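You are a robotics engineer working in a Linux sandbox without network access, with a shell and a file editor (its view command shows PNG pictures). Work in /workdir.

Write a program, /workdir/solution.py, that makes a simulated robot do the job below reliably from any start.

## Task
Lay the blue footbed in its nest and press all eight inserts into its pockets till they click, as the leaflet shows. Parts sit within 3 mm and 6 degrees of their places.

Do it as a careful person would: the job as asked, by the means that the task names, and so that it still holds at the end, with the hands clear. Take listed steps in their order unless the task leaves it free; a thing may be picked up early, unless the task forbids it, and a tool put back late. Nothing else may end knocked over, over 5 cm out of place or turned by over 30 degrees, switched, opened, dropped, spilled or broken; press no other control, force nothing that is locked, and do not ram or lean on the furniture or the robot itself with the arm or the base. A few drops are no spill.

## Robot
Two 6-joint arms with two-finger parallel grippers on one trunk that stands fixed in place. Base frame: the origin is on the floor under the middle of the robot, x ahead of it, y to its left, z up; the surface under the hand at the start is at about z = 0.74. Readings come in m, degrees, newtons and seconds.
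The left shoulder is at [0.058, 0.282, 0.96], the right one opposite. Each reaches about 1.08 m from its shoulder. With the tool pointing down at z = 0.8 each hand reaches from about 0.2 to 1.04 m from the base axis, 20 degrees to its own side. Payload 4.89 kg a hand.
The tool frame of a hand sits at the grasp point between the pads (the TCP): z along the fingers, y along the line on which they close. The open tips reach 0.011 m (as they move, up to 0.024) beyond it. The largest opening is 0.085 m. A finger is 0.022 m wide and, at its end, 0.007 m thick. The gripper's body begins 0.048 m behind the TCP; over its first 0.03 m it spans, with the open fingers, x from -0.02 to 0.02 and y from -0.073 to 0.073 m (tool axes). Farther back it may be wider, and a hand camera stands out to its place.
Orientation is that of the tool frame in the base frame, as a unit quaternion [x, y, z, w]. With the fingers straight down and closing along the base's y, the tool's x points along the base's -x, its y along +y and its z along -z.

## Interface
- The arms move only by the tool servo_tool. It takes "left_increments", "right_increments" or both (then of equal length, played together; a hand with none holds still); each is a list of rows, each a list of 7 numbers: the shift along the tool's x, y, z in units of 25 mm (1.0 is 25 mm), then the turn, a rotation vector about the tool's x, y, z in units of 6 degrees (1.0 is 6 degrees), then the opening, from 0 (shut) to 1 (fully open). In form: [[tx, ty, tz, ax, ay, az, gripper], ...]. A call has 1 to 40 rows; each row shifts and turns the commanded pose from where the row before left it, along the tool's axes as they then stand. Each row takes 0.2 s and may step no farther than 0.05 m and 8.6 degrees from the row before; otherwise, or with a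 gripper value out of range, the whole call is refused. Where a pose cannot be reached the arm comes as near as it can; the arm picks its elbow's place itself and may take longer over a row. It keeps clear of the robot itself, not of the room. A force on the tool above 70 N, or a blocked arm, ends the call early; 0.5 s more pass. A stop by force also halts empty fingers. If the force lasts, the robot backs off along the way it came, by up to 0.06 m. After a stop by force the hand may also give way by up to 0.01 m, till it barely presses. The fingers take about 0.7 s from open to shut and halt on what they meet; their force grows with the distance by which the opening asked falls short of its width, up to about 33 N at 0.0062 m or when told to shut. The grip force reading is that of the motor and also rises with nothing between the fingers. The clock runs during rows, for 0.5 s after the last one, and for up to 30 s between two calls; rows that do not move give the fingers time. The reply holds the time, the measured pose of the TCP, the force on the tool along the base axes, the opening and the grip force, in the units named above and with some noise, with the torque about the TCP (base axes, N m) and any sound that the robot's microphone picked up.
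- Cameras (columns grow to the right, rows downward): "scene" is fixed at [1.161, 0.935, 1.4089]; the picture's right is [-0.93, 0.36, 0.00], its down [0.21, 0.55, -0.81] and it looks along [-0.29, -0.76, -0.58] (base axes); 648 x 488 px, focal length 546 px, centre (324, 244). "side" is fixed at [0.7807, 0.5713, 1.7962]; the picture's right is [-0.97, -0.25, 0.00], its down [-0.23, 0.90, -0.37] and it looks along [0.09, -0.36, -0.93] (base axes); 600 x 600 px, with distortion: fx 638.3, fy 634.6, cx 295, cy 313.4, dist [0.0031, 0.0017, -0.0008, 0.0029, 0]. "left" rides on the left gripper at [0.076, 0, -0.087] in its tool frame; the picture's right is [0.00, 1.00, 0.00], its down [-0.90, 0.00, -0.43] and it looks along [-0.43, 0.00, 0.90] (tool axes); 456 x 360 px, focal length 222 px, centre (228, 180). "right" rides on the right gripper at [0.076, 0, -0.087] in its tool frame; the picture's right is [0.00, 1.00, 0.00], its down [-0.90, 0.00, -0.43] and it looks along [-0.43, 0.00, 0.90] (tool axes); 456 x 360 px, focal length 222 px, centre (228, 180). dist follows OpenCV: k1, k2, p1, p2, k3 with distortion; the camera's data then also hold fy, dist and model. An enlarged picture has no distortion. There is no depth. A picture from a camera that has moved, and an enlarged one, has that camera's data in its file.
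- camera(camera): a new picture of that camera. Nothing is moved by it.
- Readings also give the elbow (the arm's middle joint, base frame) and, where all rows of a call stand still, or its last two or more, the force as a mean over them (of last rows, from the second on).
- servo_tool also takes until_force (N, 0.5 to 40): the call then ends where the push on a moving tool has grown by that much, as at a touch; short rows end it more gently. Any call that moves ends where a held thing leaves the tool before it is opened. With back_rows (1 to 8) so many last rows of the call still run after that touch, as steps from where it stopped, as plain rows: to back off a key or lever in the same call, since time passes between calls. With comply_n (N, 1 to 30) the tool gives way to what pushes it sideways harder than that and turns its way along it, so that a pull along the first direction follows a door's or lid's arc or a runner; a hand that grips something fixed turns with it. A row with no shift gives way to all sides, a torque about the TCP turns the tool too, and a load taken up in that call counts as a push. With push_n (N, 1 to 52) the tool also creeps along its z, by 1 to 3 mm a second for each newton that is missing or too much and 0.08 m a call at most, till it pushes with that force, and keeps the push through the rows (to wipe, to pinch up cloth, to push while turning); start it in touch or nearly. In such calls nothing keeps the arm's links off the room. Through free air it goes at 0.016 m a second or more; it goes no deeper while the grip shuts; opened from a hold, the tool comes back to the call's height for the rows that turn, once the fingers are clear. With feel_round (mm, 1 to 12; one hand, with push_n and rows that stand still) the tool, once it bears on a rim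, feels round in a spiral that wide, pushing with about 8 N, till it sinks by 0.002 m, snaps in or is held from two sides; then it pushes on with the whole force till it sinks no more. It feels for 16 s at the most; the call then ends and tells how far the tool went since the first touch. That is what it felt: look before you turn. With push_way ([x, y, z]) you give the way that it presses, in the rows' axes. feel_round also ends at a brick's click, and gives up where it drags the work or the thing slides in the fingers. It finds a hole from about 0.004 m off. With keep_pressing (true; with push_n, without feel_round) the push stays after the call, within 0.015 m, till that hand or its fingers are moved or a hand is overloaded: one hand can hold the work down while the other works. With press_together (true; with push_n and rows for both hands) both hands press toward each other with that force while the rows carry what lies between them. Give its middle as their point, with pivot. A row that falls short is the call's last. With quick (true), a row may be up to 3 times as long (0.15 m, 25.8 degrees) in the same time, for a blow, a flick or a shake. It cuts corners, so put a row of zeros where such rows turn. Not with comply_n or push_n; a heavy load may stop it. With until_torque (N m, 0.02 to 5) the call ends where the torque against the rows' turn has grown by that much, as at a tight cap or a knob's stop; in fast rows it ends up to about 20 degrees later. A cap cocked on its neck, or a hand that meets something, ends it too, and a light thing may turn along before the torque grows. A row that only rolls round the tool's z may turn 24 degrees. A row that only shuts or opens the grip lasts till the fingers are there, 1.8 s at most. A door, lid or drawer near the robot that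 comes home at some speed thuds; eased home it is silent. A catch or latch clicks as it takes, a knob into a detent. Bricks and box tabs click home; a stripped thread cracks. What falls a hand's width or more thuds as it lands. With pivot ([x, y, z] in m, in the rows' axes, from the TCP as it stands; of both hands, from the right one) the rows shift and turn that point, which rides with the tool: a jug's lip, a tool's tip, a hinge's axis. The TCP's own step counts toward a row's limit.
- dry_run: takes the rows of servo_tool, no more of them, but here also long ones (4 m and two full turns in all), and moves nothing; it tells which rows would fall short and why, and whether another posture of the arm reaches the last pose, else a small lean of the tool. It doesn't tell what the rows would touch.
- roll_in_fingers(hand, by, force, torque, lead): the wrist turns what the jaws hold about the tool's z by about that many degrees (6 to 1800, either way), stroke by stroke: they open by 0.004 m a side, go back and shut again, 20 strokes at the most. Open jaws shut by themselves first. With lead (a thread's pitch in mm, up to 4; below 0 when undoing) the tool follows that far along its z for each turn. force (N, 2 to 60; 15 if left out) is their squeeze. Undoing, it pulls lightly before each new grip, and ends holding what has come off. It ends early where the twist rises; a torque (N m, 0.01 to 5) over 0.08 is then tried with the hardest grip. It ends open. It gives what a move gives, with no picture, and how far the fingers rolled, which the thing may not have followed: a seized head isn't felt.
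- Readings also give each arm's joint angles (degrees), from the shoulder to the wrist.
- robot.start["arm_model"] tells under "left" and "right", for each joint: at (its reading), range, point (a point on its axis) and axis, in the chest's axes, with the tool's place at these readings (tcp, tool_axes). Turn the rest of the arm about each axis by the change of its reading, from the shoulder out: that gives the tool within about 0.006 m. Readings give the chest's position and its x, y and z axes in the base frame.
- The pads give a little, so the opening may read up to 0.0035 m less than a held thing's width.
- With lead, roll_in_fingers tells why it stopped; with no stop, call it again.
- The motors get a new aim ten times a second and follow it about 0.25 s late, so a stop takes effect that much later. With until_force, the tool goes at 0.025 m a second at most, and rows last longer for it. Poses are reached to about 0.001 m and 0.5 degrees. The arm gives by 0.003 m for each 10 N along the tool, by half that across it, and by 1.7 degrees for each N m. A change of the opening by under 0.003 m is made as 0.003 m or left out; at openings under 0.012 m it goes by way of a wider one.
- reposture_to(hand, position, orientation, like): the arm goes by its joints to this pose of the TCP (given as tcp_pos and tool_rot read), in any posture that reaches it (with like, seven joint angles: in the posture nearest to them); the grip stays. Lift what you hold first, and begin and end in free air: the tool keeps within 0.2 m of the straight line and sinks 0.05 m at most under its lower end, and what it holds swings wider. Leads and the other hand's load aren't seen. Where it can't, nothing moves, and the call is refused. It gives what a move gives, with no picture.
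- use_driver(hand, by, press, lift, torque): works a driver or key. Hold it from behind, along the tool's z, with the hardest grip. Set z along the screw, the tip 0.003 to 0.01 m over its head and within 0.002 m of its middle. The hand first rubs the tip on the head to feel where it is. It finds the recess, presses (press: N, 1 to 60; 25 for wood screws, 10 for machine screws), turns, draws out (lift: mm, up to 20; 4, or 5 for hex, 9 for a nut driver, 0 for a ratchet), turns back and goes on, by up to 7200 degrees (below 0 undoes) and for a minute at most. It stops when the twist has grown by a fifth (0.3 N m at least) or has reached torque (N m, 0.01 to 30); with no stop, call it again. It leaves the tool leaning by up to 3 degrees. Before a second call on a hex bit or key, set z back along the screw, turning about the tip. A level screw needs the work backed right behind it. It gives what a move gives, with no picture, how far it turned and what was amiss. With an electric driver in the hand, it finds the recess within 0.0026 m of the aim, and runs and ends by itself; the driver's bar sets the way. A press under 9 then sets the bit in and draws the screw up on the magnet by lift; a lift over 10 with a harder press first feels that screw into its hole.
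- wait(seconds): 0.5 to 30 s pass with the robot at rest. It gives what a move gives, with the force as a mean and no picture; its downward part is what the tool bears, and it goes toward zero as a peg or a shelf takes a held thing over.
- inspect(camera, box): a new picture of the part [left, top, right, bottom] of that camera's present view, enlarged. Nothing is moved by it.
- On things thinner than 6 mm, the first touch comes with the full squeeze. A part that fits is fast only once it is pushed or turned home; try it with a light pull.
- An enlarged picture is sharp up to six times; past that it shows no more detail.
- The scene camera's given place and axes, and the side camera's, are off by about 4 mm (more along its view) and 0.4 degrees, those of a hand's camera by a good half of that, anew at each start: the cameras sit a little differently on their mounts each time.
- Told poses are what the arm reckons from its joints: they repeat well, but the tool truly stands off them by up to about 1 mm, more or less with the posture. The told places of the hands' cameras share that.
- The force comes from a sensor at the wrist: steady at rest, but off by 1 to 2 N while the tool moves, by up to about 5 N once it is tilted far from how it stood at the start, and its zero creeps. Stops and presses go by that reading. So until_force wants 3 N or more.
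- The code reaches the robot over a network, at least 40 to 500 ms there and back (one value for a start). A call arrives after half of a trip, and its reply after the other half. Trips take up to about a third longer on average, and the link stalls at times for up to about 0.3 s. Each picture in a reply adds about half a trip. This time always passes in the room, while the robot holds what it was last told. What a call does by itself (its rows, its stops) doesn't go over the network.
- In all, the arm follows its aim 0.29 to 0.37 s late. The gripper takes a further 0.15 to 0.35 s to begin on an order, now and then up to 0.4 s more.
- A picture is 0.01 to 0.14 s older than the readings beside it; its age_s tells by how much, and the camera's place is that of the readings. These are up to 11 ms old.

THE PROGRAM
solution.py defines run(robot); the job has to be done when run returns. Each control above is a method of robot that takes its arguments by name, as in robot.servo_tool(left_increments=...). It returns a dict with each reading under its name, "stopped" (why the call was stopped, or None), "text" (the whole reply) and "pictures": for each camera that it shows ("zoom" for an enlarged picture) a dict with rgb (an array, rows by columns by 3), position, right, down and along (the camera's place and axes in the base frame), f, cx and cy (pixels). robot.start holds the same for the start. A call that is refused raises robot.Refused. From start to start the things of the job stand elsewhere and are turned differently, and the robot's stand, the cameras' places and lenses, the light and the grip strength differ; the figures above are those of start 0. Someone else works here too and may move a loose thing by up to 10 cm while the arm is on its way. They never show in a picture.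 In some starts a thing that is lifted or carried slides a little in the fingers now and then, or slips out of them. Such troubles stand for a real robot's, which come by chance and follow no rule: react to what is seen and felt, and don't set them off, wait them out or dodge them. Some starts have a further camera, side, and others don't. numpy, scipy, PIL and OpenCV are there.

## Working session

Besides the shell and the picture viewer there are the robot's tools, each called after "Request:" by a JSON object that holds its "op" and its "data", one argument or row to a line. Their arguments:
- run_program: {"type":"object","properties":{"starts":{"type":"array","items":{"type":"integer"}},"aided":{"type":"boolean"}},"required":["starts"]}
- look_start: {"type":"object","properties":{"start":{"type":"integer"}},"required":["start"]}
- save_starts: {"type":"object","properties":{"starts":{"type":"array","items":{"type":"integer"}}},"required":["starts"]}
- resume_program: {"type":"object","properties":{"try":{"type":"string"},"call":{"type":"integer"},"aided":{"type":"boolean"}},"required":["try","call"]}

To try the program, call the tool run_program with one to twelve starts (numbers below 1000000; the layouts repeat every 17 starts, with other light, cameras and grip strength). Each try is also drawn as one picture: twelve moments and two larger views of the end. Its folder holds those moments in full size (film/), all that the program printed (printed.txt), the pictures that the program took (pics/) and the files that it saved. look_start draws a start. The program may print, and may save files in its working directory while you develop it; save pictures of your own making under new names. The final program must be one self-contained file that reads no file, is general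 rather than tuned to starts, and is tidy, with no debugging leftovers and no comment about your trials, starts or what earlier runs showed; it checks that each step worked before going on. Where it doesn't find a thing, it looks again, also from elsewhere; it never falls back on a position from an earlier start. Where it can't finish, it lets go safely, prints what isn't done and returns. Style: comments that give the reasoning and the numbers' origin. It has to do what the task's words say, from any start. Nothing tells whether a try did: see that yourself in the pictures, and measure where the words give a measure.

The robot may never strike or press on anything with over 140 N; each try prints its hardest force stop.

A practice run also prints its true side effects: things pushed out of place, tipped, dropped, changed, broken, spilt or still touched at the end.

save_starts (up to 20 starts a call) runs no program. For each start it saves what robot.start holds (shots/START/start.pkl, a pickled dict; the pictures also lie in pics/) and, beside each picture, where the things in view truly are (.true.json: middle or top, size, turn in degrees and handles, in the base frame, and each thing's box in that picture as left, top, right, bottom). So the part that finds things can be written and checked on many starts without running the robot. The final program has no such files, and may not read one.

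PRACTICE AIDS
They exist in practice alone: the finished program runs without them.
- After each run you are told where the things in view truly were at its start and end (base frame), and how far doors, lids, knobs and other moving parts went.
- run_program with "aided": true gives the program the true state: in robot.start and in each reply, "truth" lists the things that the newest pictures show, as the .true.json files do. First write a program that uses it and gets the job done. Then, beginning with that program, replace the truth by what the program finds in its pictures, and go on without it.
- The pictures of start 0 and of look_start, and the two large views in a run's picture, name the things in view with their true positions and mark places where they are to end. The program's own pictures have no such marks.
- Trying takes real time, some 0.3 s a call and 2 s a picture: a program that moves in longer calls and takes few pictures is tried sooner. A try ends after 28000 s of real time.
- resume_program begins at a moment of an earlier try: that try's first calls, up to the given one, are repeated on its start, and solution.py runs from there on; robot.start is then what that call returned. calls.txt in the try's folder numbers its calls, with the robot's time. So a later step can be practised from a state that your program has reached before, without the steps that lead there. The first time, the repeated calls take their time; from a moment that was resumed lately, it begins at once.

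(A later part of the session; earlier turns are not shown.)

```bash
cd /workdir && wc -l src/*.py && cat src/70_hand.py
```

```text
   12 src/00_head.py
  138 src/10_geometry.py
  144 src/20_parts.py
  129 src/30_arm.py
  206 src/40_vision.py
  224 src/50_search.py
  199 src/60_plan.py
  174 src/70_hand.py
  534 src/80_job.py
 1760 total


# ---------------------------------------------------------------------------------- handling
CRUISE = 0.04   # over the table: the tallest things on it, a seated plug or a leaning rib, reach 0.03


class Setback(Exception):
    """A step didn't work out; it is begun again from a fresh look."""


class Hand:
    """Moves the left hand about the room, takes parts and puts them down."""

    def __init__(self, arm, eye, room):
        self.arm, self.eye, self.room = arm, eye, room
        self.part = self.grip = None    # the load
        self.held = self.origin = None  # its pose in the tool frame, and where it was taken

    def points(self):
        points = hand_points(self.arm.jaws)
        return np.vstack([points, self.held @ self.part.corners]) if self.part else points

    def aloft(self, pose):
        """The pose, raised if need be until the hand and its load pass over everything."""
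        return pose.raised(max(0.0, self.room.table + CRUISE - (pose @ self.points())[:, 2].min()))

    def within_bounds(self, pose):
        """The pose, drawn toward the shoulder until it is in reach and clear of the leaflet."""
        pose = self.aloft(pose)
        for _ in range(50):
            if self.arm.posture(pose)[0] < MOST_STRETCH and self.room.clear_of_leaflet(pose @ self.points()):
                break
            pose = pose.shifted(5 * MM * direction(heading(self.arm.base - pose.t)))
        return pose

    def move(self, *goals, step=0.02):
        if not self.arm.line(*goals, step=step):
            raise Setback(f"the move was cut short ({self.arm.stopped})")

    def travel(self, goal):
        """Up, and across to above the goal; the wrist turns the way that its last joint allows."""
        arm = self.arm
        start, end = self.aloft(arm.aim), self.aloft(goal)
        roll = arm.posture(end)[1] - arm.posture(start)[1]
        spin = roll + wrap(end.yaw - start.yaw - roll)
        unspun = Pose(end.t, turn(-spin * UP) @ end.R)
        step = 0.03 if self.part else 0.045
        count = int(max(np.linalg.norm(end.t - start.t) / (0.9 * step), abs(spin) / 6.5)) + 1
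        # Standing for a row at the top keeps the lagging arm from cutting the corner.
        way = [start, start] if start.t[2] > arm.aim.t[2] + MM else []
        for share in np.arange(1, count) / count:
            pose = start.toward(unspun, share)
            way.append(self.within_bounds(Pose(pose.t, turn(share * spin * UP) @ pose.R)))
        self.move(*way, end, step=step)
        arm.trust_reading()
        if np.linalg.norm(arm.pose.t - end.t) > 2 * MM:
            self.move(end)
        if self.part:
            self.check_load()

    def look_from(self, point, distance, side):
        """Brings the camera to that distance from the point, turned by `side` degrees round it.

        Far points are looked at with the hand leaning outward, which reaches farther.
        """
        yaw = heading(point - self.arm.base) + 8 + side
        for lean in range(0, 36, 5):
            R = pointing_down(yaw, lean)
            camera = Pose(R=R) @ self.eye.in_tool
            pose = Pose(point - distance * camera.R[:, 2] - camera.t, R)
            if self.room.allows(pose):
                break
        self.arm.jaws = FULLY_OPEN
        self.travel(self.within_bounds(pose))

    def picture(self, part, pose, margin=0.015):
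        return self.eye.wide() if part.radius > 0.1 else self.eye.close(pose.t, part.radius + margin)

    def take(self, part, pose, plan):
        """Takes the part, after a last look from just above it: it may have been moved."""
        arm, grip = self.arm, plan.grip
        arm.jaws = grip.open
        self.travel(pose @ Pose(0.025 * UP) @ plan.hold)
        view = self.picture(part, pose)
        # A pocket hides the foot, and what is stuck in one stands at a height of its own.
        for edges, height in ((part.all_edges, 0.2), (part.edges, 0.2), (part.edges, 2)):
            seen, share = fit(edges, pose, within(3, height, 0.2, 3 if part.twins else 0.01), [view], 3 * MM)
            if share > 0.55:
                break
        if share < 0.5:
            raise Setback("it is no longer where it was seen")
        tool = seen @ plan.hold
        self.move(seen @ Pose(0.012 * UP) @ plan.hold)
        if arm.feel(tool, force=4) and np.linalg.norm(arm.pose.t - tool.t) > 1.5 * MM:
            raise Setback("a finger met something on the way down")
        if grip.dig:
            self.move(tool.raised(-grip.dig), step=2 * MM)
        arm.set_jaws(grip.shut)
        if not arm.gripping:
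            arm.set_jaws(grip.open)
            raise Setback("the fingers closed on nothing")
        # Closing centres the part between the pads.
        held = arm.pose.inverse() @ seen
        self.part, self.grip, self.origin = part, grip, seen
        self.held = held.shifted([0, -(held @ grip.place.t)[1], 0])
        self.move(self.aloft(arm.aim), step=0.008)
        self.check_load()

    def check_load(self):
        if not self.arm.gripping:
            raise Setback("it slipped out of the fingers")

    def measure_load(self, view):
        """Updates the load's pose in the fingers, and returns its corners in the room.

        It is squashed to about the opening. The pads keep it centred and square between them,
        but it may have slid along them or swung about the closing line: a little, or else a lot.
        """
        part, to_part = self.part, self.held.inverse()
        scales = np.unique(np.minimum((self.arm.opening + MM * np.arange(-1.5, 3)) / self.grip.width, 1))
        shapes = [part.all_edges.squashed(to_part.t, to_part.R[:, 1], scale) for scale in scales]
        expected = view.tool @ self.held
        axes, yaw = expected.R @ self.grip.place.R, 2 if part.twins else 0.01
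        little = within((2, 0.4), 0.3, (0.5, 1.5), yaw, axes)
        much = within((6, 0.6), 2, (2, 10), 3 * yaw, axes)

        def best(stiffness, *searches):
            return max((fit(shape, expected.raised(-down * MM), stiffness, [view], reach * MM)
                        for shape in shapes for down, reach in searches), key=share_of)

        # A search that is longer than the side wall looks may take its foot for the top edge, so
        # short ones are tried too. One view tells depth poorly: a large slide has to fit clearly better.
        kept, slid = best(little, (0, 1.2), (0, 3)), best(much, (0, 3), (0, 8), (3, 1.2))
        pose, share = slid if share_of(slid) > share_of(kept) + 0.1 else kept
        if share < 0.45:
            raise Setback("its place in the fingers can't be made out")
        self.held = view.tool.inverse() @ pose
        return pose @ part.corners

    def tool_for(self, goal):
        return goal @ self.held.inverse()

    def lower(self, goal):
        """Lowers the load to the goal, feeling for the last part. Returns by how much it fell short."""
        tool = self.tool_for(goal)
        self.move(tool.raised(0.012))
        self.arm.feel(tool)
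        self.check_load()
        return (self.arm.pose @ self.held).t[2] - goal.t[2]

    def let_go(self):
        """Opens a little, so as not to brush the neighbours, and rises. Returns the part's pose."""
        pose = self.arm.pose @ self.held
        self.arm.set_jaws(self.grip.loose)
        self.part = None
        self.move(self.aloft(self.arm.aim.raised(0.02)))
        return pose

    def set_down(self, goal):
        self.travel(self.tool_for(goal))
        self.lower(goal.raised(-MM))
        return self.let_go()

    def touch(self, points):
        """Sets the shut fingers on one of the points, as upright as it can. Returns the height felt."""
        self.arm.jaws = 0.0
        tools = [fingertips_on(point, heading(point - self.arm.base), lean, 0.0)
                 for lean in range(0, 30, 2) for point in points]
        tool = next(filter(self.room.allows, tools), tools[-1])
        self.travel(tool)
        self.move(tool.raised(0.012))
        if not self.arm.feel(tool.raised(-0.012)):
            raise Setback("there was nothing to touch")
        return points[0][2] + self.arm.pose.t[2] - tool.t[2]
```

```bash
cd /workdir && cat src/80_job.py
```

```text
# --------------------------------------------------------------------------------------- job
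TABLE = 0.74    # as told; the height that is worked with is felt on the nest
# Hand poses from which the camera covers the table; 1.06 m is over the leaflet's top edge.
SURVEYS = [
    [Pose([0.62, 0.12, 1.08], pointing_down(0, -8)), Pose([0.80, 0.05, 1.06], pointing_down(0)),
     Pose([0.88, 0.38, 1.06], pointing_down(0, 10))],
    [Pose([0.85, 0.55, 1.06], pointing_down(-40, 10)), Pose([0.65, 0.35, 1.06], pointing_down(-40)),
     Pose([0.60, 0.00, 1.06], pointing_down(-40))],
]
OUTLOOK = Pose([0.70, 0.12, 1.08], pointing_down(-10, 35))  # shows what stands at the table's far side
PARKED = [0.36, -0.36, 1.08]    # the right hand, out of the left one's way and view
# Heights over the table on which things lie flat.
FOOTBED_LEVELS = [0, BOARD.thick, NEST_PLATE.thick, FOOTBED_BOARD.thick]
INSERT_LEVELS = [0, BOARD.thick, NEST_PLATE.thick, NEST_PLATE.thick + FOOTBED.thick - POCKET_DEPTH,
                 NEST_PLATE.thick + FOOTBED.thick]
ROUNDS = 20     # allowed for each step; bringing a part nearer or turning it over takes one


def misfit(pose, home, part):
    """How far a part is from its home: sideways and up (m), in yaw and in tilt (degrees)."""
    off = home.inverse() @ pose
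    yaw = min(abs(wrap(off.yaw - twin)) for twin in part.twins) if part.twins else 0.0
    return np.hypot(*off.t[:2]), off.t[2], yaw, off.tilt


def away(point, others, distance=0.012):
    """Whether the point is, seen from above, that far from all the others."""
    return all(np.linalg.norm((point - other)[:2]) > distance for other in others)


def resting(part, pose, z):
    """The pose, raised or lowered so that the part's lowest point is at the height z."""
    return pose.raised(z - (pose @ part.corners)[:, 2].min())


class Job:
    def __init__(self, robot):
        self.robot = robot
        self.arm = Arm(robot, "left")
        self.eye = Eye(self.arm)
        self.room = Room(self.arm, TABLE)
        self.hand = Hand(self.arm, self.eye, self.room)
        self.prepared = False
        self.nest = None        # the pose of its plate, while that is known
        self.bed = None         # the footbed's pose, while it is known to lie in the nest
        self.seated = []        # the slots that are done
        self.clicked = set()    # the slots whose inserts were heard to snap
        self.stubborn = None    # the slot that has just been pressed in vain
        self.upended = None     # a rib that isn't right side up: where it lies, which way its top faces
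        self.doubts = 0         # looks in a row that haven't found the footbed in its nest
        self.views = []         # the latest survey
        self.cast = np.zeros(2)
        self.last_seen = {}     # by part
        self.shunned = []       # holds that have failed, as (part, tool pose)
        self.setbacks = 0

    # Finding things

    def survey(self, poses):
        self.arm.jaws, self.views = FULLY_OPEN, []
        for pose in poses:
            self.hand.travel(pose)
            self.views.append(self.eye.wide())
        self.cast = colour_cast(self.views)

    def places_like(self, part, views, floor, z=None):
        """Where these wide views show something like the part, best first."""
        found = []
        for score, pose in best_places(views, part, z or self.usual_height(part), self.cast, 5):
            if score > floor and away(pose.t, [other.t for other in found]):
                found.append(pose)
        return found

    def usual_height(self, part):
        return self.room.table + {FOOTBED: 0.02, NEST_MARK: NEST_PLATE.thick}.get(part, 0.014)

    def leads(self, part):
        """Places worth a closer look: where it was last, then what old and new surveys show."""
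        if part in self.last_seen:
            yield self.last_seen[part].t
        given = []
        for poses in [None] + SURVEYS:
            if poses:
                self.survey(poses)
            # What is only faintly like it has to wait until the table has been surveyed anew.
            found = self.places_like(part, self.views, FAINT if poses or part is NEST_MARK else LIKELY)
            found = [pose.t for pose in found if away(pose.t, given)][:3]
            given += found
            yield from found

    def sightings(self, part, distance, side):
        """Brings the camera before one thing after another that looks like the part from close by."""
        tried = []
        for lead in self.leads(part):
            self.hand.look_from(lead, distance, side)
            around = self.eye.wide()
            hits = [hit for hit in self.places_like(part, [around], FAINT, lead[2]) if away(hit.t, tried)]
            for hit in sorted(hits, key=lambda hit: away(hit.t, [lead], 0.02))[:3]:
                if tried or away(hit.t, [lead], 0.02):
                    self.hand.look_from(hit.t, distance, side)
                    around = self.eye.wide()
                tried.append(hit.t)
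                yield hit, around

    def locate(self, part):
        """Finds a part and measures it from two sides. Returns its shape as it lies, pose and views."""
        distance = 0.27 if part is FOOTBED else 0.2
        side = (0, 25, -25)[self.setbacks % 3]  # new sides after each setback
        for near, around in self.sightings(part, distance, side - 28):
            views = [around if part is FOOTBED else self.hand.picture(part, near, 0.02)]
            self.hand.look_from(near.t, distance, side + 28)
            views.append(self.hand.picture(part, near, 0.02))
            guesses = [(shape, shape.all_edges) for shape in part.shapes]
            if self.over(FOOTBED, near):    # a pocket hides the foot
                guesses += [(shape, shape.edges) for shape in part.shapes]
            shape, edges, pose, share = exact_pose(part, guesses, views, near.t, self.cast)
            done = any(slot.part is part and self.in_pocket(slot, pose) for slot in self.seated)
            alike = share > 0.6 and has_colour(shape, pose, views, self.cast)
            if alike and self.stands_out(pose) and not done:
                self.last_seen[part] = pose = self.levelled(shape, edges, pose, share, views)
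                self.note_inserts([around], shape, pose)
                return shape, pose, views
        raise Setback("it can't be found")

    def over(self, base, pose):
        """Whether the pose is over the footbed in its nest, or over the nest's plate."""
        return self.bed is not None and base.covers(self.bed.inverse() @ pose.t)

    def stands_out(self, pose):
        """Empty pockets and the nest's rim look like inserts, too, but nothing stands on them."""
        lowest = (NEST_PLATE.thick + FOOTBED.thick + 1.5 * MM if self.over(FOOTBED, pose)
                  else NEST_PLATE.thick + 6 * MM if self.over(NEST_PLATE, pose) else 5 * MM)
        return lowest < pose.t[2] - self.room.table < 0.05

    def levelled(self, part, edges, pose, share, views):
        """Most parts lie flat on something of known height; two views tell it only to a millimetre."""
        most_tilt, levels = (2, FOOTBED_LEVELS) if part is FOOTBED else (6, INSERT_LEVELS)
        if pose.tilt < most_tilt:
            flat, agrees = fit(edges, Pose.flat(pose.t, pose.yaw), within(1, 1, 0.01, 1), views, 2 * MM)
            if agrees > share - 0.1:
                top = min(self.room.table + part.thick + np.array(levels), key=lambda z: abs(z - flat.t[2]))
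                return flat.at_height(top) if abs(top - flat.t[2]) < 2.5 * MM else flat
        return pose

    def find_mark(self):
        """The pose of the mark on the nest."""
        for lead in self.leads(NEST_MARK):
            self.hand.look_from(lead, 0.25, 0)
            view = self.eye.wide()
            covers = [self.last_seen[FOOTBED] @ FOOTBED.corners] if FOOTBED in self.last_seen else []
            stiffness = within(10, 0.3 if self.prepared else 5, 0.2, 4)
            marks = [fit(NEST_MARK.edges, pose, stiffness, [view], 8 * MM, covers)
                     for pose in self.places_like(NEST_MARK, [view], FAINT)]   # it has no colour
            mark, share = max(marks, key=share_of, default=(None, 0))
            if share > 0.65:
                return Pose.flat(mark.t, mark.yaw)
        raise Setback("the nest can't be found")

    # Keeping track of what stands where

    def note_inserts(self, views, wanted=None, at=None, name="inserts"):
        """Enters the loose inserts as obstacles; wide views place them to about 2 mm."""
        self.room.solids[name] = solids = []
        for part in {slot.part for slot in SLOTS if slot not in self.seated}:
            count = sum(slot.part is part and slot not in self.seated for slot in SLOTS)
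            for pose in self.places_like(part, views, LIKELY)[:count]:
                if not wanted or not wanted.covers(at.inverse() @ pose.t):
                    solids.append(Solid(part, pose.raised(3 * MM), 2 * MM))

    def note_bed(self, pose):
        """Seated inserts are entered 1 mm low: a finger that sets a neighbour may come down on them."""
        self.bed = pose
        FOOTBED.fill(self.seated)
        self.room.solids["footbed"] = [] if pose is None else [
            Solid(FOOTBED, pose), *(Solid(slot.part, pose @ slot.place.raised(-MM)) for slot in self.seated)]

    def note_nest(self, pose):
        self.nest = self.last_seen[NEST_MARK] = pose
        self.room.solids["nest"] = [Solid(NEST_PLATE, pose)] + [Solid(PIN, pose @ pin) for pin in PIN_PLACES]
        self.room.ground = np.vstack([self.room.ground, pose @ NEST_PLATE.corners])

    def note_surroundings(self, outlook):
        """Enters the leaflet, the inserts' board, the mat and the crumpled cloth."""
        room = self.room
        leaflet, share = find_leaflet([outlook] + self.views, room.table)
        if share < 0.4:
            raise Setback("the leaflet, which the hand has to keep clear of, can't be found")
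        room.solids["leaflet"] = [Solid(LEAFLET, leaflet)]
        room.table_yaw = leaflet.yaw    # it stands along the table's far side
        room.ground = find_patch(self.views, "mat", room.table, self.cast)
        cloth = find_patch(self.views, "yellow", room.table + 0.02, self.cast)
        if len(cloth):
            middle = cloth.mean(0)
            heap = Part("yellow", resample((cloth - middle)[:, :2], 5 * MM), thick=0.06)
            room.solids["cloth"] = [Solid(heap, Pose(middle).at_height(room.table + heap.thick))]
        board, share = find_board(self.views, room.table + BOARD.thick, self.cast)
        if share > 0.4:
            board = Pose.flat([*board.t[:2], room.table + BOARD.thick], board.yaw)
            room.solids["board"] = [Solid(BOARD, board)]
            room.ground = np.vstack([room.ground, board @ BOARD.corners])

    def free_places(self, part, pose, count, suits=lambda place: True):
        self.note_inserts(self.views, name="inserts in the survey")
        places = ((cost, place) for cost, place in self.room.free_places(part, pose) if suits(place))
        places = list(itertools.islice(places, count))
        del self.room.solids["inserts in the survey"]
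        return places

    def plan(self, part, pose, grips, goals):
        return self.room.plan(pose, grips, goals, [tool for other, tool in self.shunned if other is part])

    def take(self, part, pose, plan):
        """The hold counts as failed until the part has been let go where it should be."""
        if not plan:
            raise Setback("there is no way to take it")
        self.shunned.append((part, pose @ plan.hold))
        self.hand.take(part, pose, plan)

    def bring(self, shape, pose, plan):
        self.take(shape, pose, plan)
        self.last_seen[shape.kind] = self.hand.set_down(plan.goal)
        self.shunned.pop()

    # Getting ready

    def prepare(self):
        """Surveys the table, feels its height on the nest, and calibrates the camera there."""
        hand, eye = self.hand, self.eye
        eye.mount, self.arm.jaws = Pose(), FULLY_OPEN
        hand.travel(OUTLOOK.shifted([0, (0, 0.15, -0.1)[self.setbacks % 3], 0]))
        outlook = eye.wide()
        self.survey(SURVEYS[self.setbacks % 2])
        self.note_surroundings(outlook)
        mark = self.find_mark()
        height = hand.touch(mark @ [[x, 0.005, 0] for x in (0, -0.04, 0.04, -0.08, 0.08)])
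        views, self.arm.jaws = [], FULLY_OPEN
        for yaw in (80, 0, -80):
            pose = Pose(mark.t + 0.05 * direction(yaw) + 0.1 * UP, pointing_down(yaw))
            hand.travel(hand.within_bounds(pose))
            views.append(eye.wide())
        mark = eye.calibrate(views, NEST_MARK.edges, mark.at_height(height) @ MARK_PLACE)
        fixed = within(0.1, 0.1, 0.05, 0.05)
        if min(share_of(fit(NEST_MARK.edges, mark, fixed, [view], MM)) for view in views) < 0.6:
            raise Setback("the views of the nest don't agree")
        self.room.table = height - NEST_PLATE.thick
        for view in [outlook] + self.views:
            view.camera = view.told @ eye.mount
        self.note_surroundings(outlook)
        self.note_nest(mark @ MARK_PLACE.inverse())
        self.prepared = True

    # The footbed

    def lay_footbed(self):
        """One round of it: finds it in the nest, or lays it there, or brings it nearer."""
        room = self.room
        _, pose, views = self.locate(FOOTBED)
        self.doubts = 0 if self.lies_in_nest(pose, views) else self.doubts + 1
        if not self.doubts:
            return
        if self.seated and self.doubts < 4:     # squeezing it would pop the inserts out
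            raise Setback("it doesn't seem to lie in its nest")
        if self.nest is None:
            self.note_nest(self.find_mark().at_height(room.table + NEST_PLATE.thick))
        if "footbed's board" not in room.solids:
            room.solids["footbed's board"] = [Solid(FOOTBED_BOARD, pose.raised(-FOOTBED.thick))]
            room.ground = np.vstack([room.ground, pose @ FOOTBED.corners])

        def by_waist(place, most_lean):
            plan = room.plan(place, GRIPS[FOOTBED], [(0, self.nest @ BED_PLACE)])
            return plan if plan and plan.hold.tilt < most_lean else None

        plan = by_waist(pose, 18)
        if plan:
            self.hand.take(FOOTBED, pose, plan)
            self.last_seen[FOOTBED] = self.set_in_nest()
        else:
            places = self.free_places(FOOTBED, pose, 30, lambda place: by_waist(place, 10))
            self.bring(FOOTBED, pose, self.plan(FOOTBED, pose, GRIPS[FOOTBED] + RIM_GRIPS, places))

    def lies_in_nest(self, pose, views):
        """Whether the plate shows all round the footbed, which lies flat on it between the pins."""
        under = Pose.flat([*pose.t[:2], self.room.table + NEST_PLATE.thick], pose.yaw)
        covers = [pose @ FOOTBED.corners]
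        nest, share = fit(NEST_PLATE.edges, under, within(3, 0.3, 0.1, 2), views, 4 * MM, covers)
        side, up, yaw, tilt = misfit(pose, nest @ BED_PLACE, FOOTBED)
        if share < 0.5 or side > 2.5 * MM or abs(up) > 1.7 * MM or yaw > 1.5 or tilt > 1.2:
            return False
        self.note_nest(under)
        self.note_bed(under @ BED_PLACE)
        return True

    def set_in_nest(self):
        """Sets the held footbed between the pins and lets go. Returns where it then lies.

        It hides the nest from straight above, so the last look is from 8 cm to the side.
        """
        hand = self.hand
        for _ in range(3):
            tools = [hand.aloft(hand.tool_for(self.nest @ Pose([0, y, 0.02]))) for y in (0.08, -0.08)]
            hand.travel(min(tools, key=lambda tool: np.linalg.norm(tool.t - self.arm.pose.t)
                            + (not self.room.allows(tool))))
            view = self.eye.wide()
            mark, share = fit(NEST_MARK.edges, self.nest @ MARK_PLACE, within(3, 0.2, 0.1, 1), [view],
                              4 * MM, [hand.measure_load(view)])
            if share < 0.6:
                self.nest = None
                raise Setback("the nest is no longer where it was")
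            home = mark @ MARK_PLACE.inverse() @ BED_PLACE
            hand.travel(hand.tool_for(home))
            hand.measure_load(self.eye.wide())
            if hand.lower(home.raised(-MM)) < 3.5 * MM:     # the pins are 11 mm high
                break
        return hand.let_go()

    def measure_bed(self, view, cover):
        """Takes the footbed's place from the view that shows the insert, so that its errors cancel."""
        pose, share = fit(FOOTBED.all_edges, self.bed, within(2, 0.01, 0.01, 0.5), [view], 3 * MM, [cover])
        if share < 0.5:
            raise Setback("the footbed is no longer where it was")
        self.note_bed(pose)

    # The inserts

    def insert(self, slot):
        """One round of it: sets it and presses it home, or else lays it so that this can be done."""
        part = slot.part
        shape, pose, _ = self.locate(part)
        top = self.top_of(shape, pose)
        stubborn, self.stubborn = self.stubborn, None
        if top[2] > 0:
            for other in (other for other in SLOTS if other not in (*self.seated, stubborn)):
                if other.part is part and self.in_pocket(other, pose):
                    return self.press(other)
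            plan = self.plan(part, pose, GRIPS[part], self.entries(slot))
            if plan:
                self.take(part, pose, plan)
                self.clicked.discard(slot)
                if not self.in_pocket(slot, self.enter(slot, self.bed.inverse() @ plan.goal)):
                    raise Setback("it lies beside its pocket")
                self.shunned.pop()
                return self.press(slot)
        self.rearrange(shape, pose, top)

    def rearrange(self, shape, pose, top):
        """Lays an insert on the bare table, within better reach or with its top nearer to upward."""
        def rolled(start, places):
            return self.room.plan(start, GRIPS[shape], self.rolls(shape, places, top))

        upright, places = top[2] > 0, self.free_places(shape, pose, 60)
        plan = not upright and rolled(pose, places)
        if not upright and not plan:
            places = self.free_places(shape, pose, 60, lambda place: rolled(place, [(0, place)]))
        self.bring(shape, pose, plan or self.plan(shape, pose, GRIPS[shape] + TIGHT_GRIPS[shape], places))
        laid = self.last_seen[shape.kind]
        self.upended = None if upright else (laid.t, laid.R @ top)

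    def top_of(self, shape, pose):
        """Which way the insert's top faces, in the frame of its pose.

        A rib looks the same on both faces, but clicks only right side up. Unless better is known,
        one that lies flat counts as right, and one on its side as having rolled off the board.
        """
        if shape.kind is not RIB_PART:
            return shape.top
        way = UP
        if self.upended and not away(pose.t, [self.upended[0]], 0.025):
            way = self.upended[1]
        elif shape is RIB_ON_SIDE and "board" in self.room.solids:
            way = self.room.solids["board"][0].side_toward(pose.t)
        return shape.top if way @ pose.R @ shape.top >= 0 else -shape.top

    def rolls(self, shape, places, top):
        """Goals that turn an insert's top a quarter turn upward.

        Taken with the hand leaning one way, it is let go with the hand leaning the other way,
        past its tipping point: about 35 degrees from its side, 55 degrees from a face.
        """
        angles = top[1] * np.array([64, 52]) if top[1] else [-64, 64]
        return [(cost + (gap + 64 - abs(angle)) / 2,
                 resting(shape, place @ Pose(R=turn([angle, 0, 0])), self.room.table + gap * MM))
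                for cost, place in places for angle in angles for gap in (2, 4, 6, 8)]

    def tipped(self, slot, pose, degrees, depth=0.0):
        """The pose, tipped so that the hand leans outward, at that depth in the pocket."""
        across = direction(heading(pose.t - self.arm.base) - 90)
        tipped = Pose(pose.t, turn(degrees * across) @ pose.R)
        return resting(slot.part, tipped, self.bed.t[2] + slot.rim - depth)

    def entries(self, slot):
        """Poses in which the insert may be let go, with their costs.

        Best is level and 1 mm into the pocket or more. For a far pocket it may be tipped
        outward with the hand, and next to seated inserts it may have to drop from the rim.
        """
        home = self.bed @ slot.place
        return [(2 * tip + 6 * (1 - depth), self.tipped(slot, home @ Pose(R=turn(yaw * UP)), tip, depth * MM))
                for yaw in slot.part.twins or range(0, 360, 15) for tip in (0, 3, 6) for depth in (1, 0)]

    def enter(self, slot, place):
        """Sets the held insert into its pocket and lets go. Returns where it then lies.

        `place` is the planned pose in the footbed's frame. Where the insert lands on the rim,
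        it is tried again a little to each side, along the pads, where the camera is least sure.
        """
        arm, hand, part = self.arm, self.hand, slot.part
        for aside in (0, 0.7 * MM, -0.7 * MM, 0):
            hand.travel(hand.tool_for(self.bed @ place))
            view = self.eye.close((self.bed @ place).t + 0.008 * UP, 0.055)
            self.measure_bed(view, hand.measure_load(view))
            goal = (self.bed @ place).shifted(aside * arm.aim.R[:, 0])
            rims = [self.tipped(slot, goal, tip) for tip in (0, 2, 4)]
            rim = next((rim for rim in rims if arm.reaches(hand.tool_for(rim))), rims[-1])
            # As deep as the fingers allow, but short of the snap.
            fingers = hand.tool_for(rim) @ hand_points(arm.jaws, hand.grip.loose)
            depth = np.clip(self.room.gap(fingers) - 0.5 * MM, MM, slot.rim + 3.5 * MM)
            sunk = depth - hand.lower(rim.raised(-depth))
            if sunk < -3 * MM:
                raise Setback("it can't be brought down to its pocket")
            if sunk > min(0.7 * MM, depth - 0.6 * MM):
                break
        pose = self.last_seen[part] = hand.let_go()
        view = hand.picture(part, pose, 0.025)
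        # It has dropped to its snap, or else it has stayed where it was let go.
        priors = pose.at_height((self.bed @ slot.place).t[2] + SNAP), pose
        stiffness = within(1.5, 1, 4, 3 if part.twins else 0.01)
        pose, share = max((fit(part.edges, prior, stiffness, [view], 3 * MM) for prior in priors),
                          key=share_of)
        if share < 0.5:
            raise Setback("it isn't where it was let go")
        self.measure_bed(view, pose @ part.corners)
        return pose

    def in_pocket(self, slot, pose):
        side, up, yaw, tilt = misfit(pose, self.bed @ slot.place, slot.part)
        return side < 2.5 * MM and up < POCKET_DEPTH + 2 * MM and yaw < 5 and tilt < 15

    def press(self, slot):
        """Presses on the insert's middle with the fingertips, harder each time, until it snaps."""
        arm, home = self.arm, self.bed @ slot.place
        arm.jaws = 0.024 if slot.part is RING_PART else 0.0     # the ring is pressed on both sides
        roll = arm.posture(arm.aim)[1]
        tools = [fingertips_on(home.t, yaw, lean, arm.jaws)
                 for yaw in range(0, 360, 15) for lean in range(0, 17, 2)]
        tool = min(tools, key=lambda tool: self.room.trouble(tool, arm.jaws) + tool.tilt / 4
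                   + abs(arm.posture(tool)[1] - roll) / 200)
        self.hand.travel(tool)
        self.hand.move(tool.raised(0.012))
        for force in (18, 32):
            arm.feel(tool.raised(-0.012), force)
            if arm.heard("snap", "click"):
                self.clicked.add(slot)
                break
        proud = arm.pose.t[2] - tool.t[2]
        self.hand.move(self.hand.aloft(tool))
        if slot not in self.clicked:
            self.stubborn = slot
            if slot.part is RIB_PART and proud < SNAP / 2:  # it went down with nothing to snap past
                self.upended = home.t, -UP
            raise Setback("it didn't click")
        if abs(proud) > 1.25 * SNAP:
            raise Setback("it isn't down in its pocket")
        self.upended = None
        self.seated.append(slot)
        self.last_seen.pop(slot.part, None)
        # After the last insert the footbed is looked at once more.
        self.note_bed(self.bed if len(self.seated) < len(SLOTS) else None)

    # The whole

    def clear_hand(self):
        """Puts back what the hand still holds after a setback, and rises."""
        hand, arm = self.hand, self.arm
        if hand.part:
            part = hand.part.kind
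            self.last_seen[part] = (hand.set_down(hand.origin) if arm.gripping
                                    else (arm.pose @ hand.held).at_height(self.usual_height(part)))
            hand.part = None
        hand.move(hand.aloft(arm.aim))

    def next_step(self):
        if self.arm.heard("pop"):   # an insert has come loose, so all are pressed again
            self.seated.clear()
            self.note_bed(None)
        if not self.prepared:
            return "find the nest", self.prepare
        if self.bed is None:
            return "lay the footbed in its nest", self.lay_footbed
        for slot in SLOTS:
            if slot not in self.seated:
                return f"press in the {slot.name}", functools.partial(self.insert, slot)
        return None, None

    def work(self):
        """Does the steps in their order. Returns the step at which it had to give up, or None."""
        rounds, tidy = collections.Counter(), True
        while True:
            name, step = self.next_step()
            if step is None or rounds[name] == ROUNDS:
                return name
            rounds[name] += 1
            try:
                if not tidy:
                    self.clear_hand()
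                tidy = False
                step()
                tidy = True
            except Exception as setback:    # also a refused call, or a picture that upsets a fit
                print(f"To {name}: {setback}.")
                self.setbacks += 1
                self.arm.aim = self.arm.pose
                self.note_bed(None)     # it may have been moved, so it is looked at again
            if self.bed:
                rounds["lay the footbed in its nest"] = 0

    def withdraw(self):
        try:
            self.clear_hand()
            self.hand.travel(SURVEYS[0][0])
        except Exception as setback:
            print(f"To withdraw the hand: {setback}.")


def run(robot):
    right = Arm(robot, "right")
    right.line(Pose(PARKED, right.pose.R), step=0.045)
    job = Job(robot)
    undone = job.work()
    job.withdraw()
    missing = ", ".join(slot.name for slot in SLOTS if slot not in job.seated)
    print(f"Could not {undone}. Inserts not pressed in: {missing or 'none'}." if undone
          else "The footbed lies in its nest with all eight inserts clicked home.")
```

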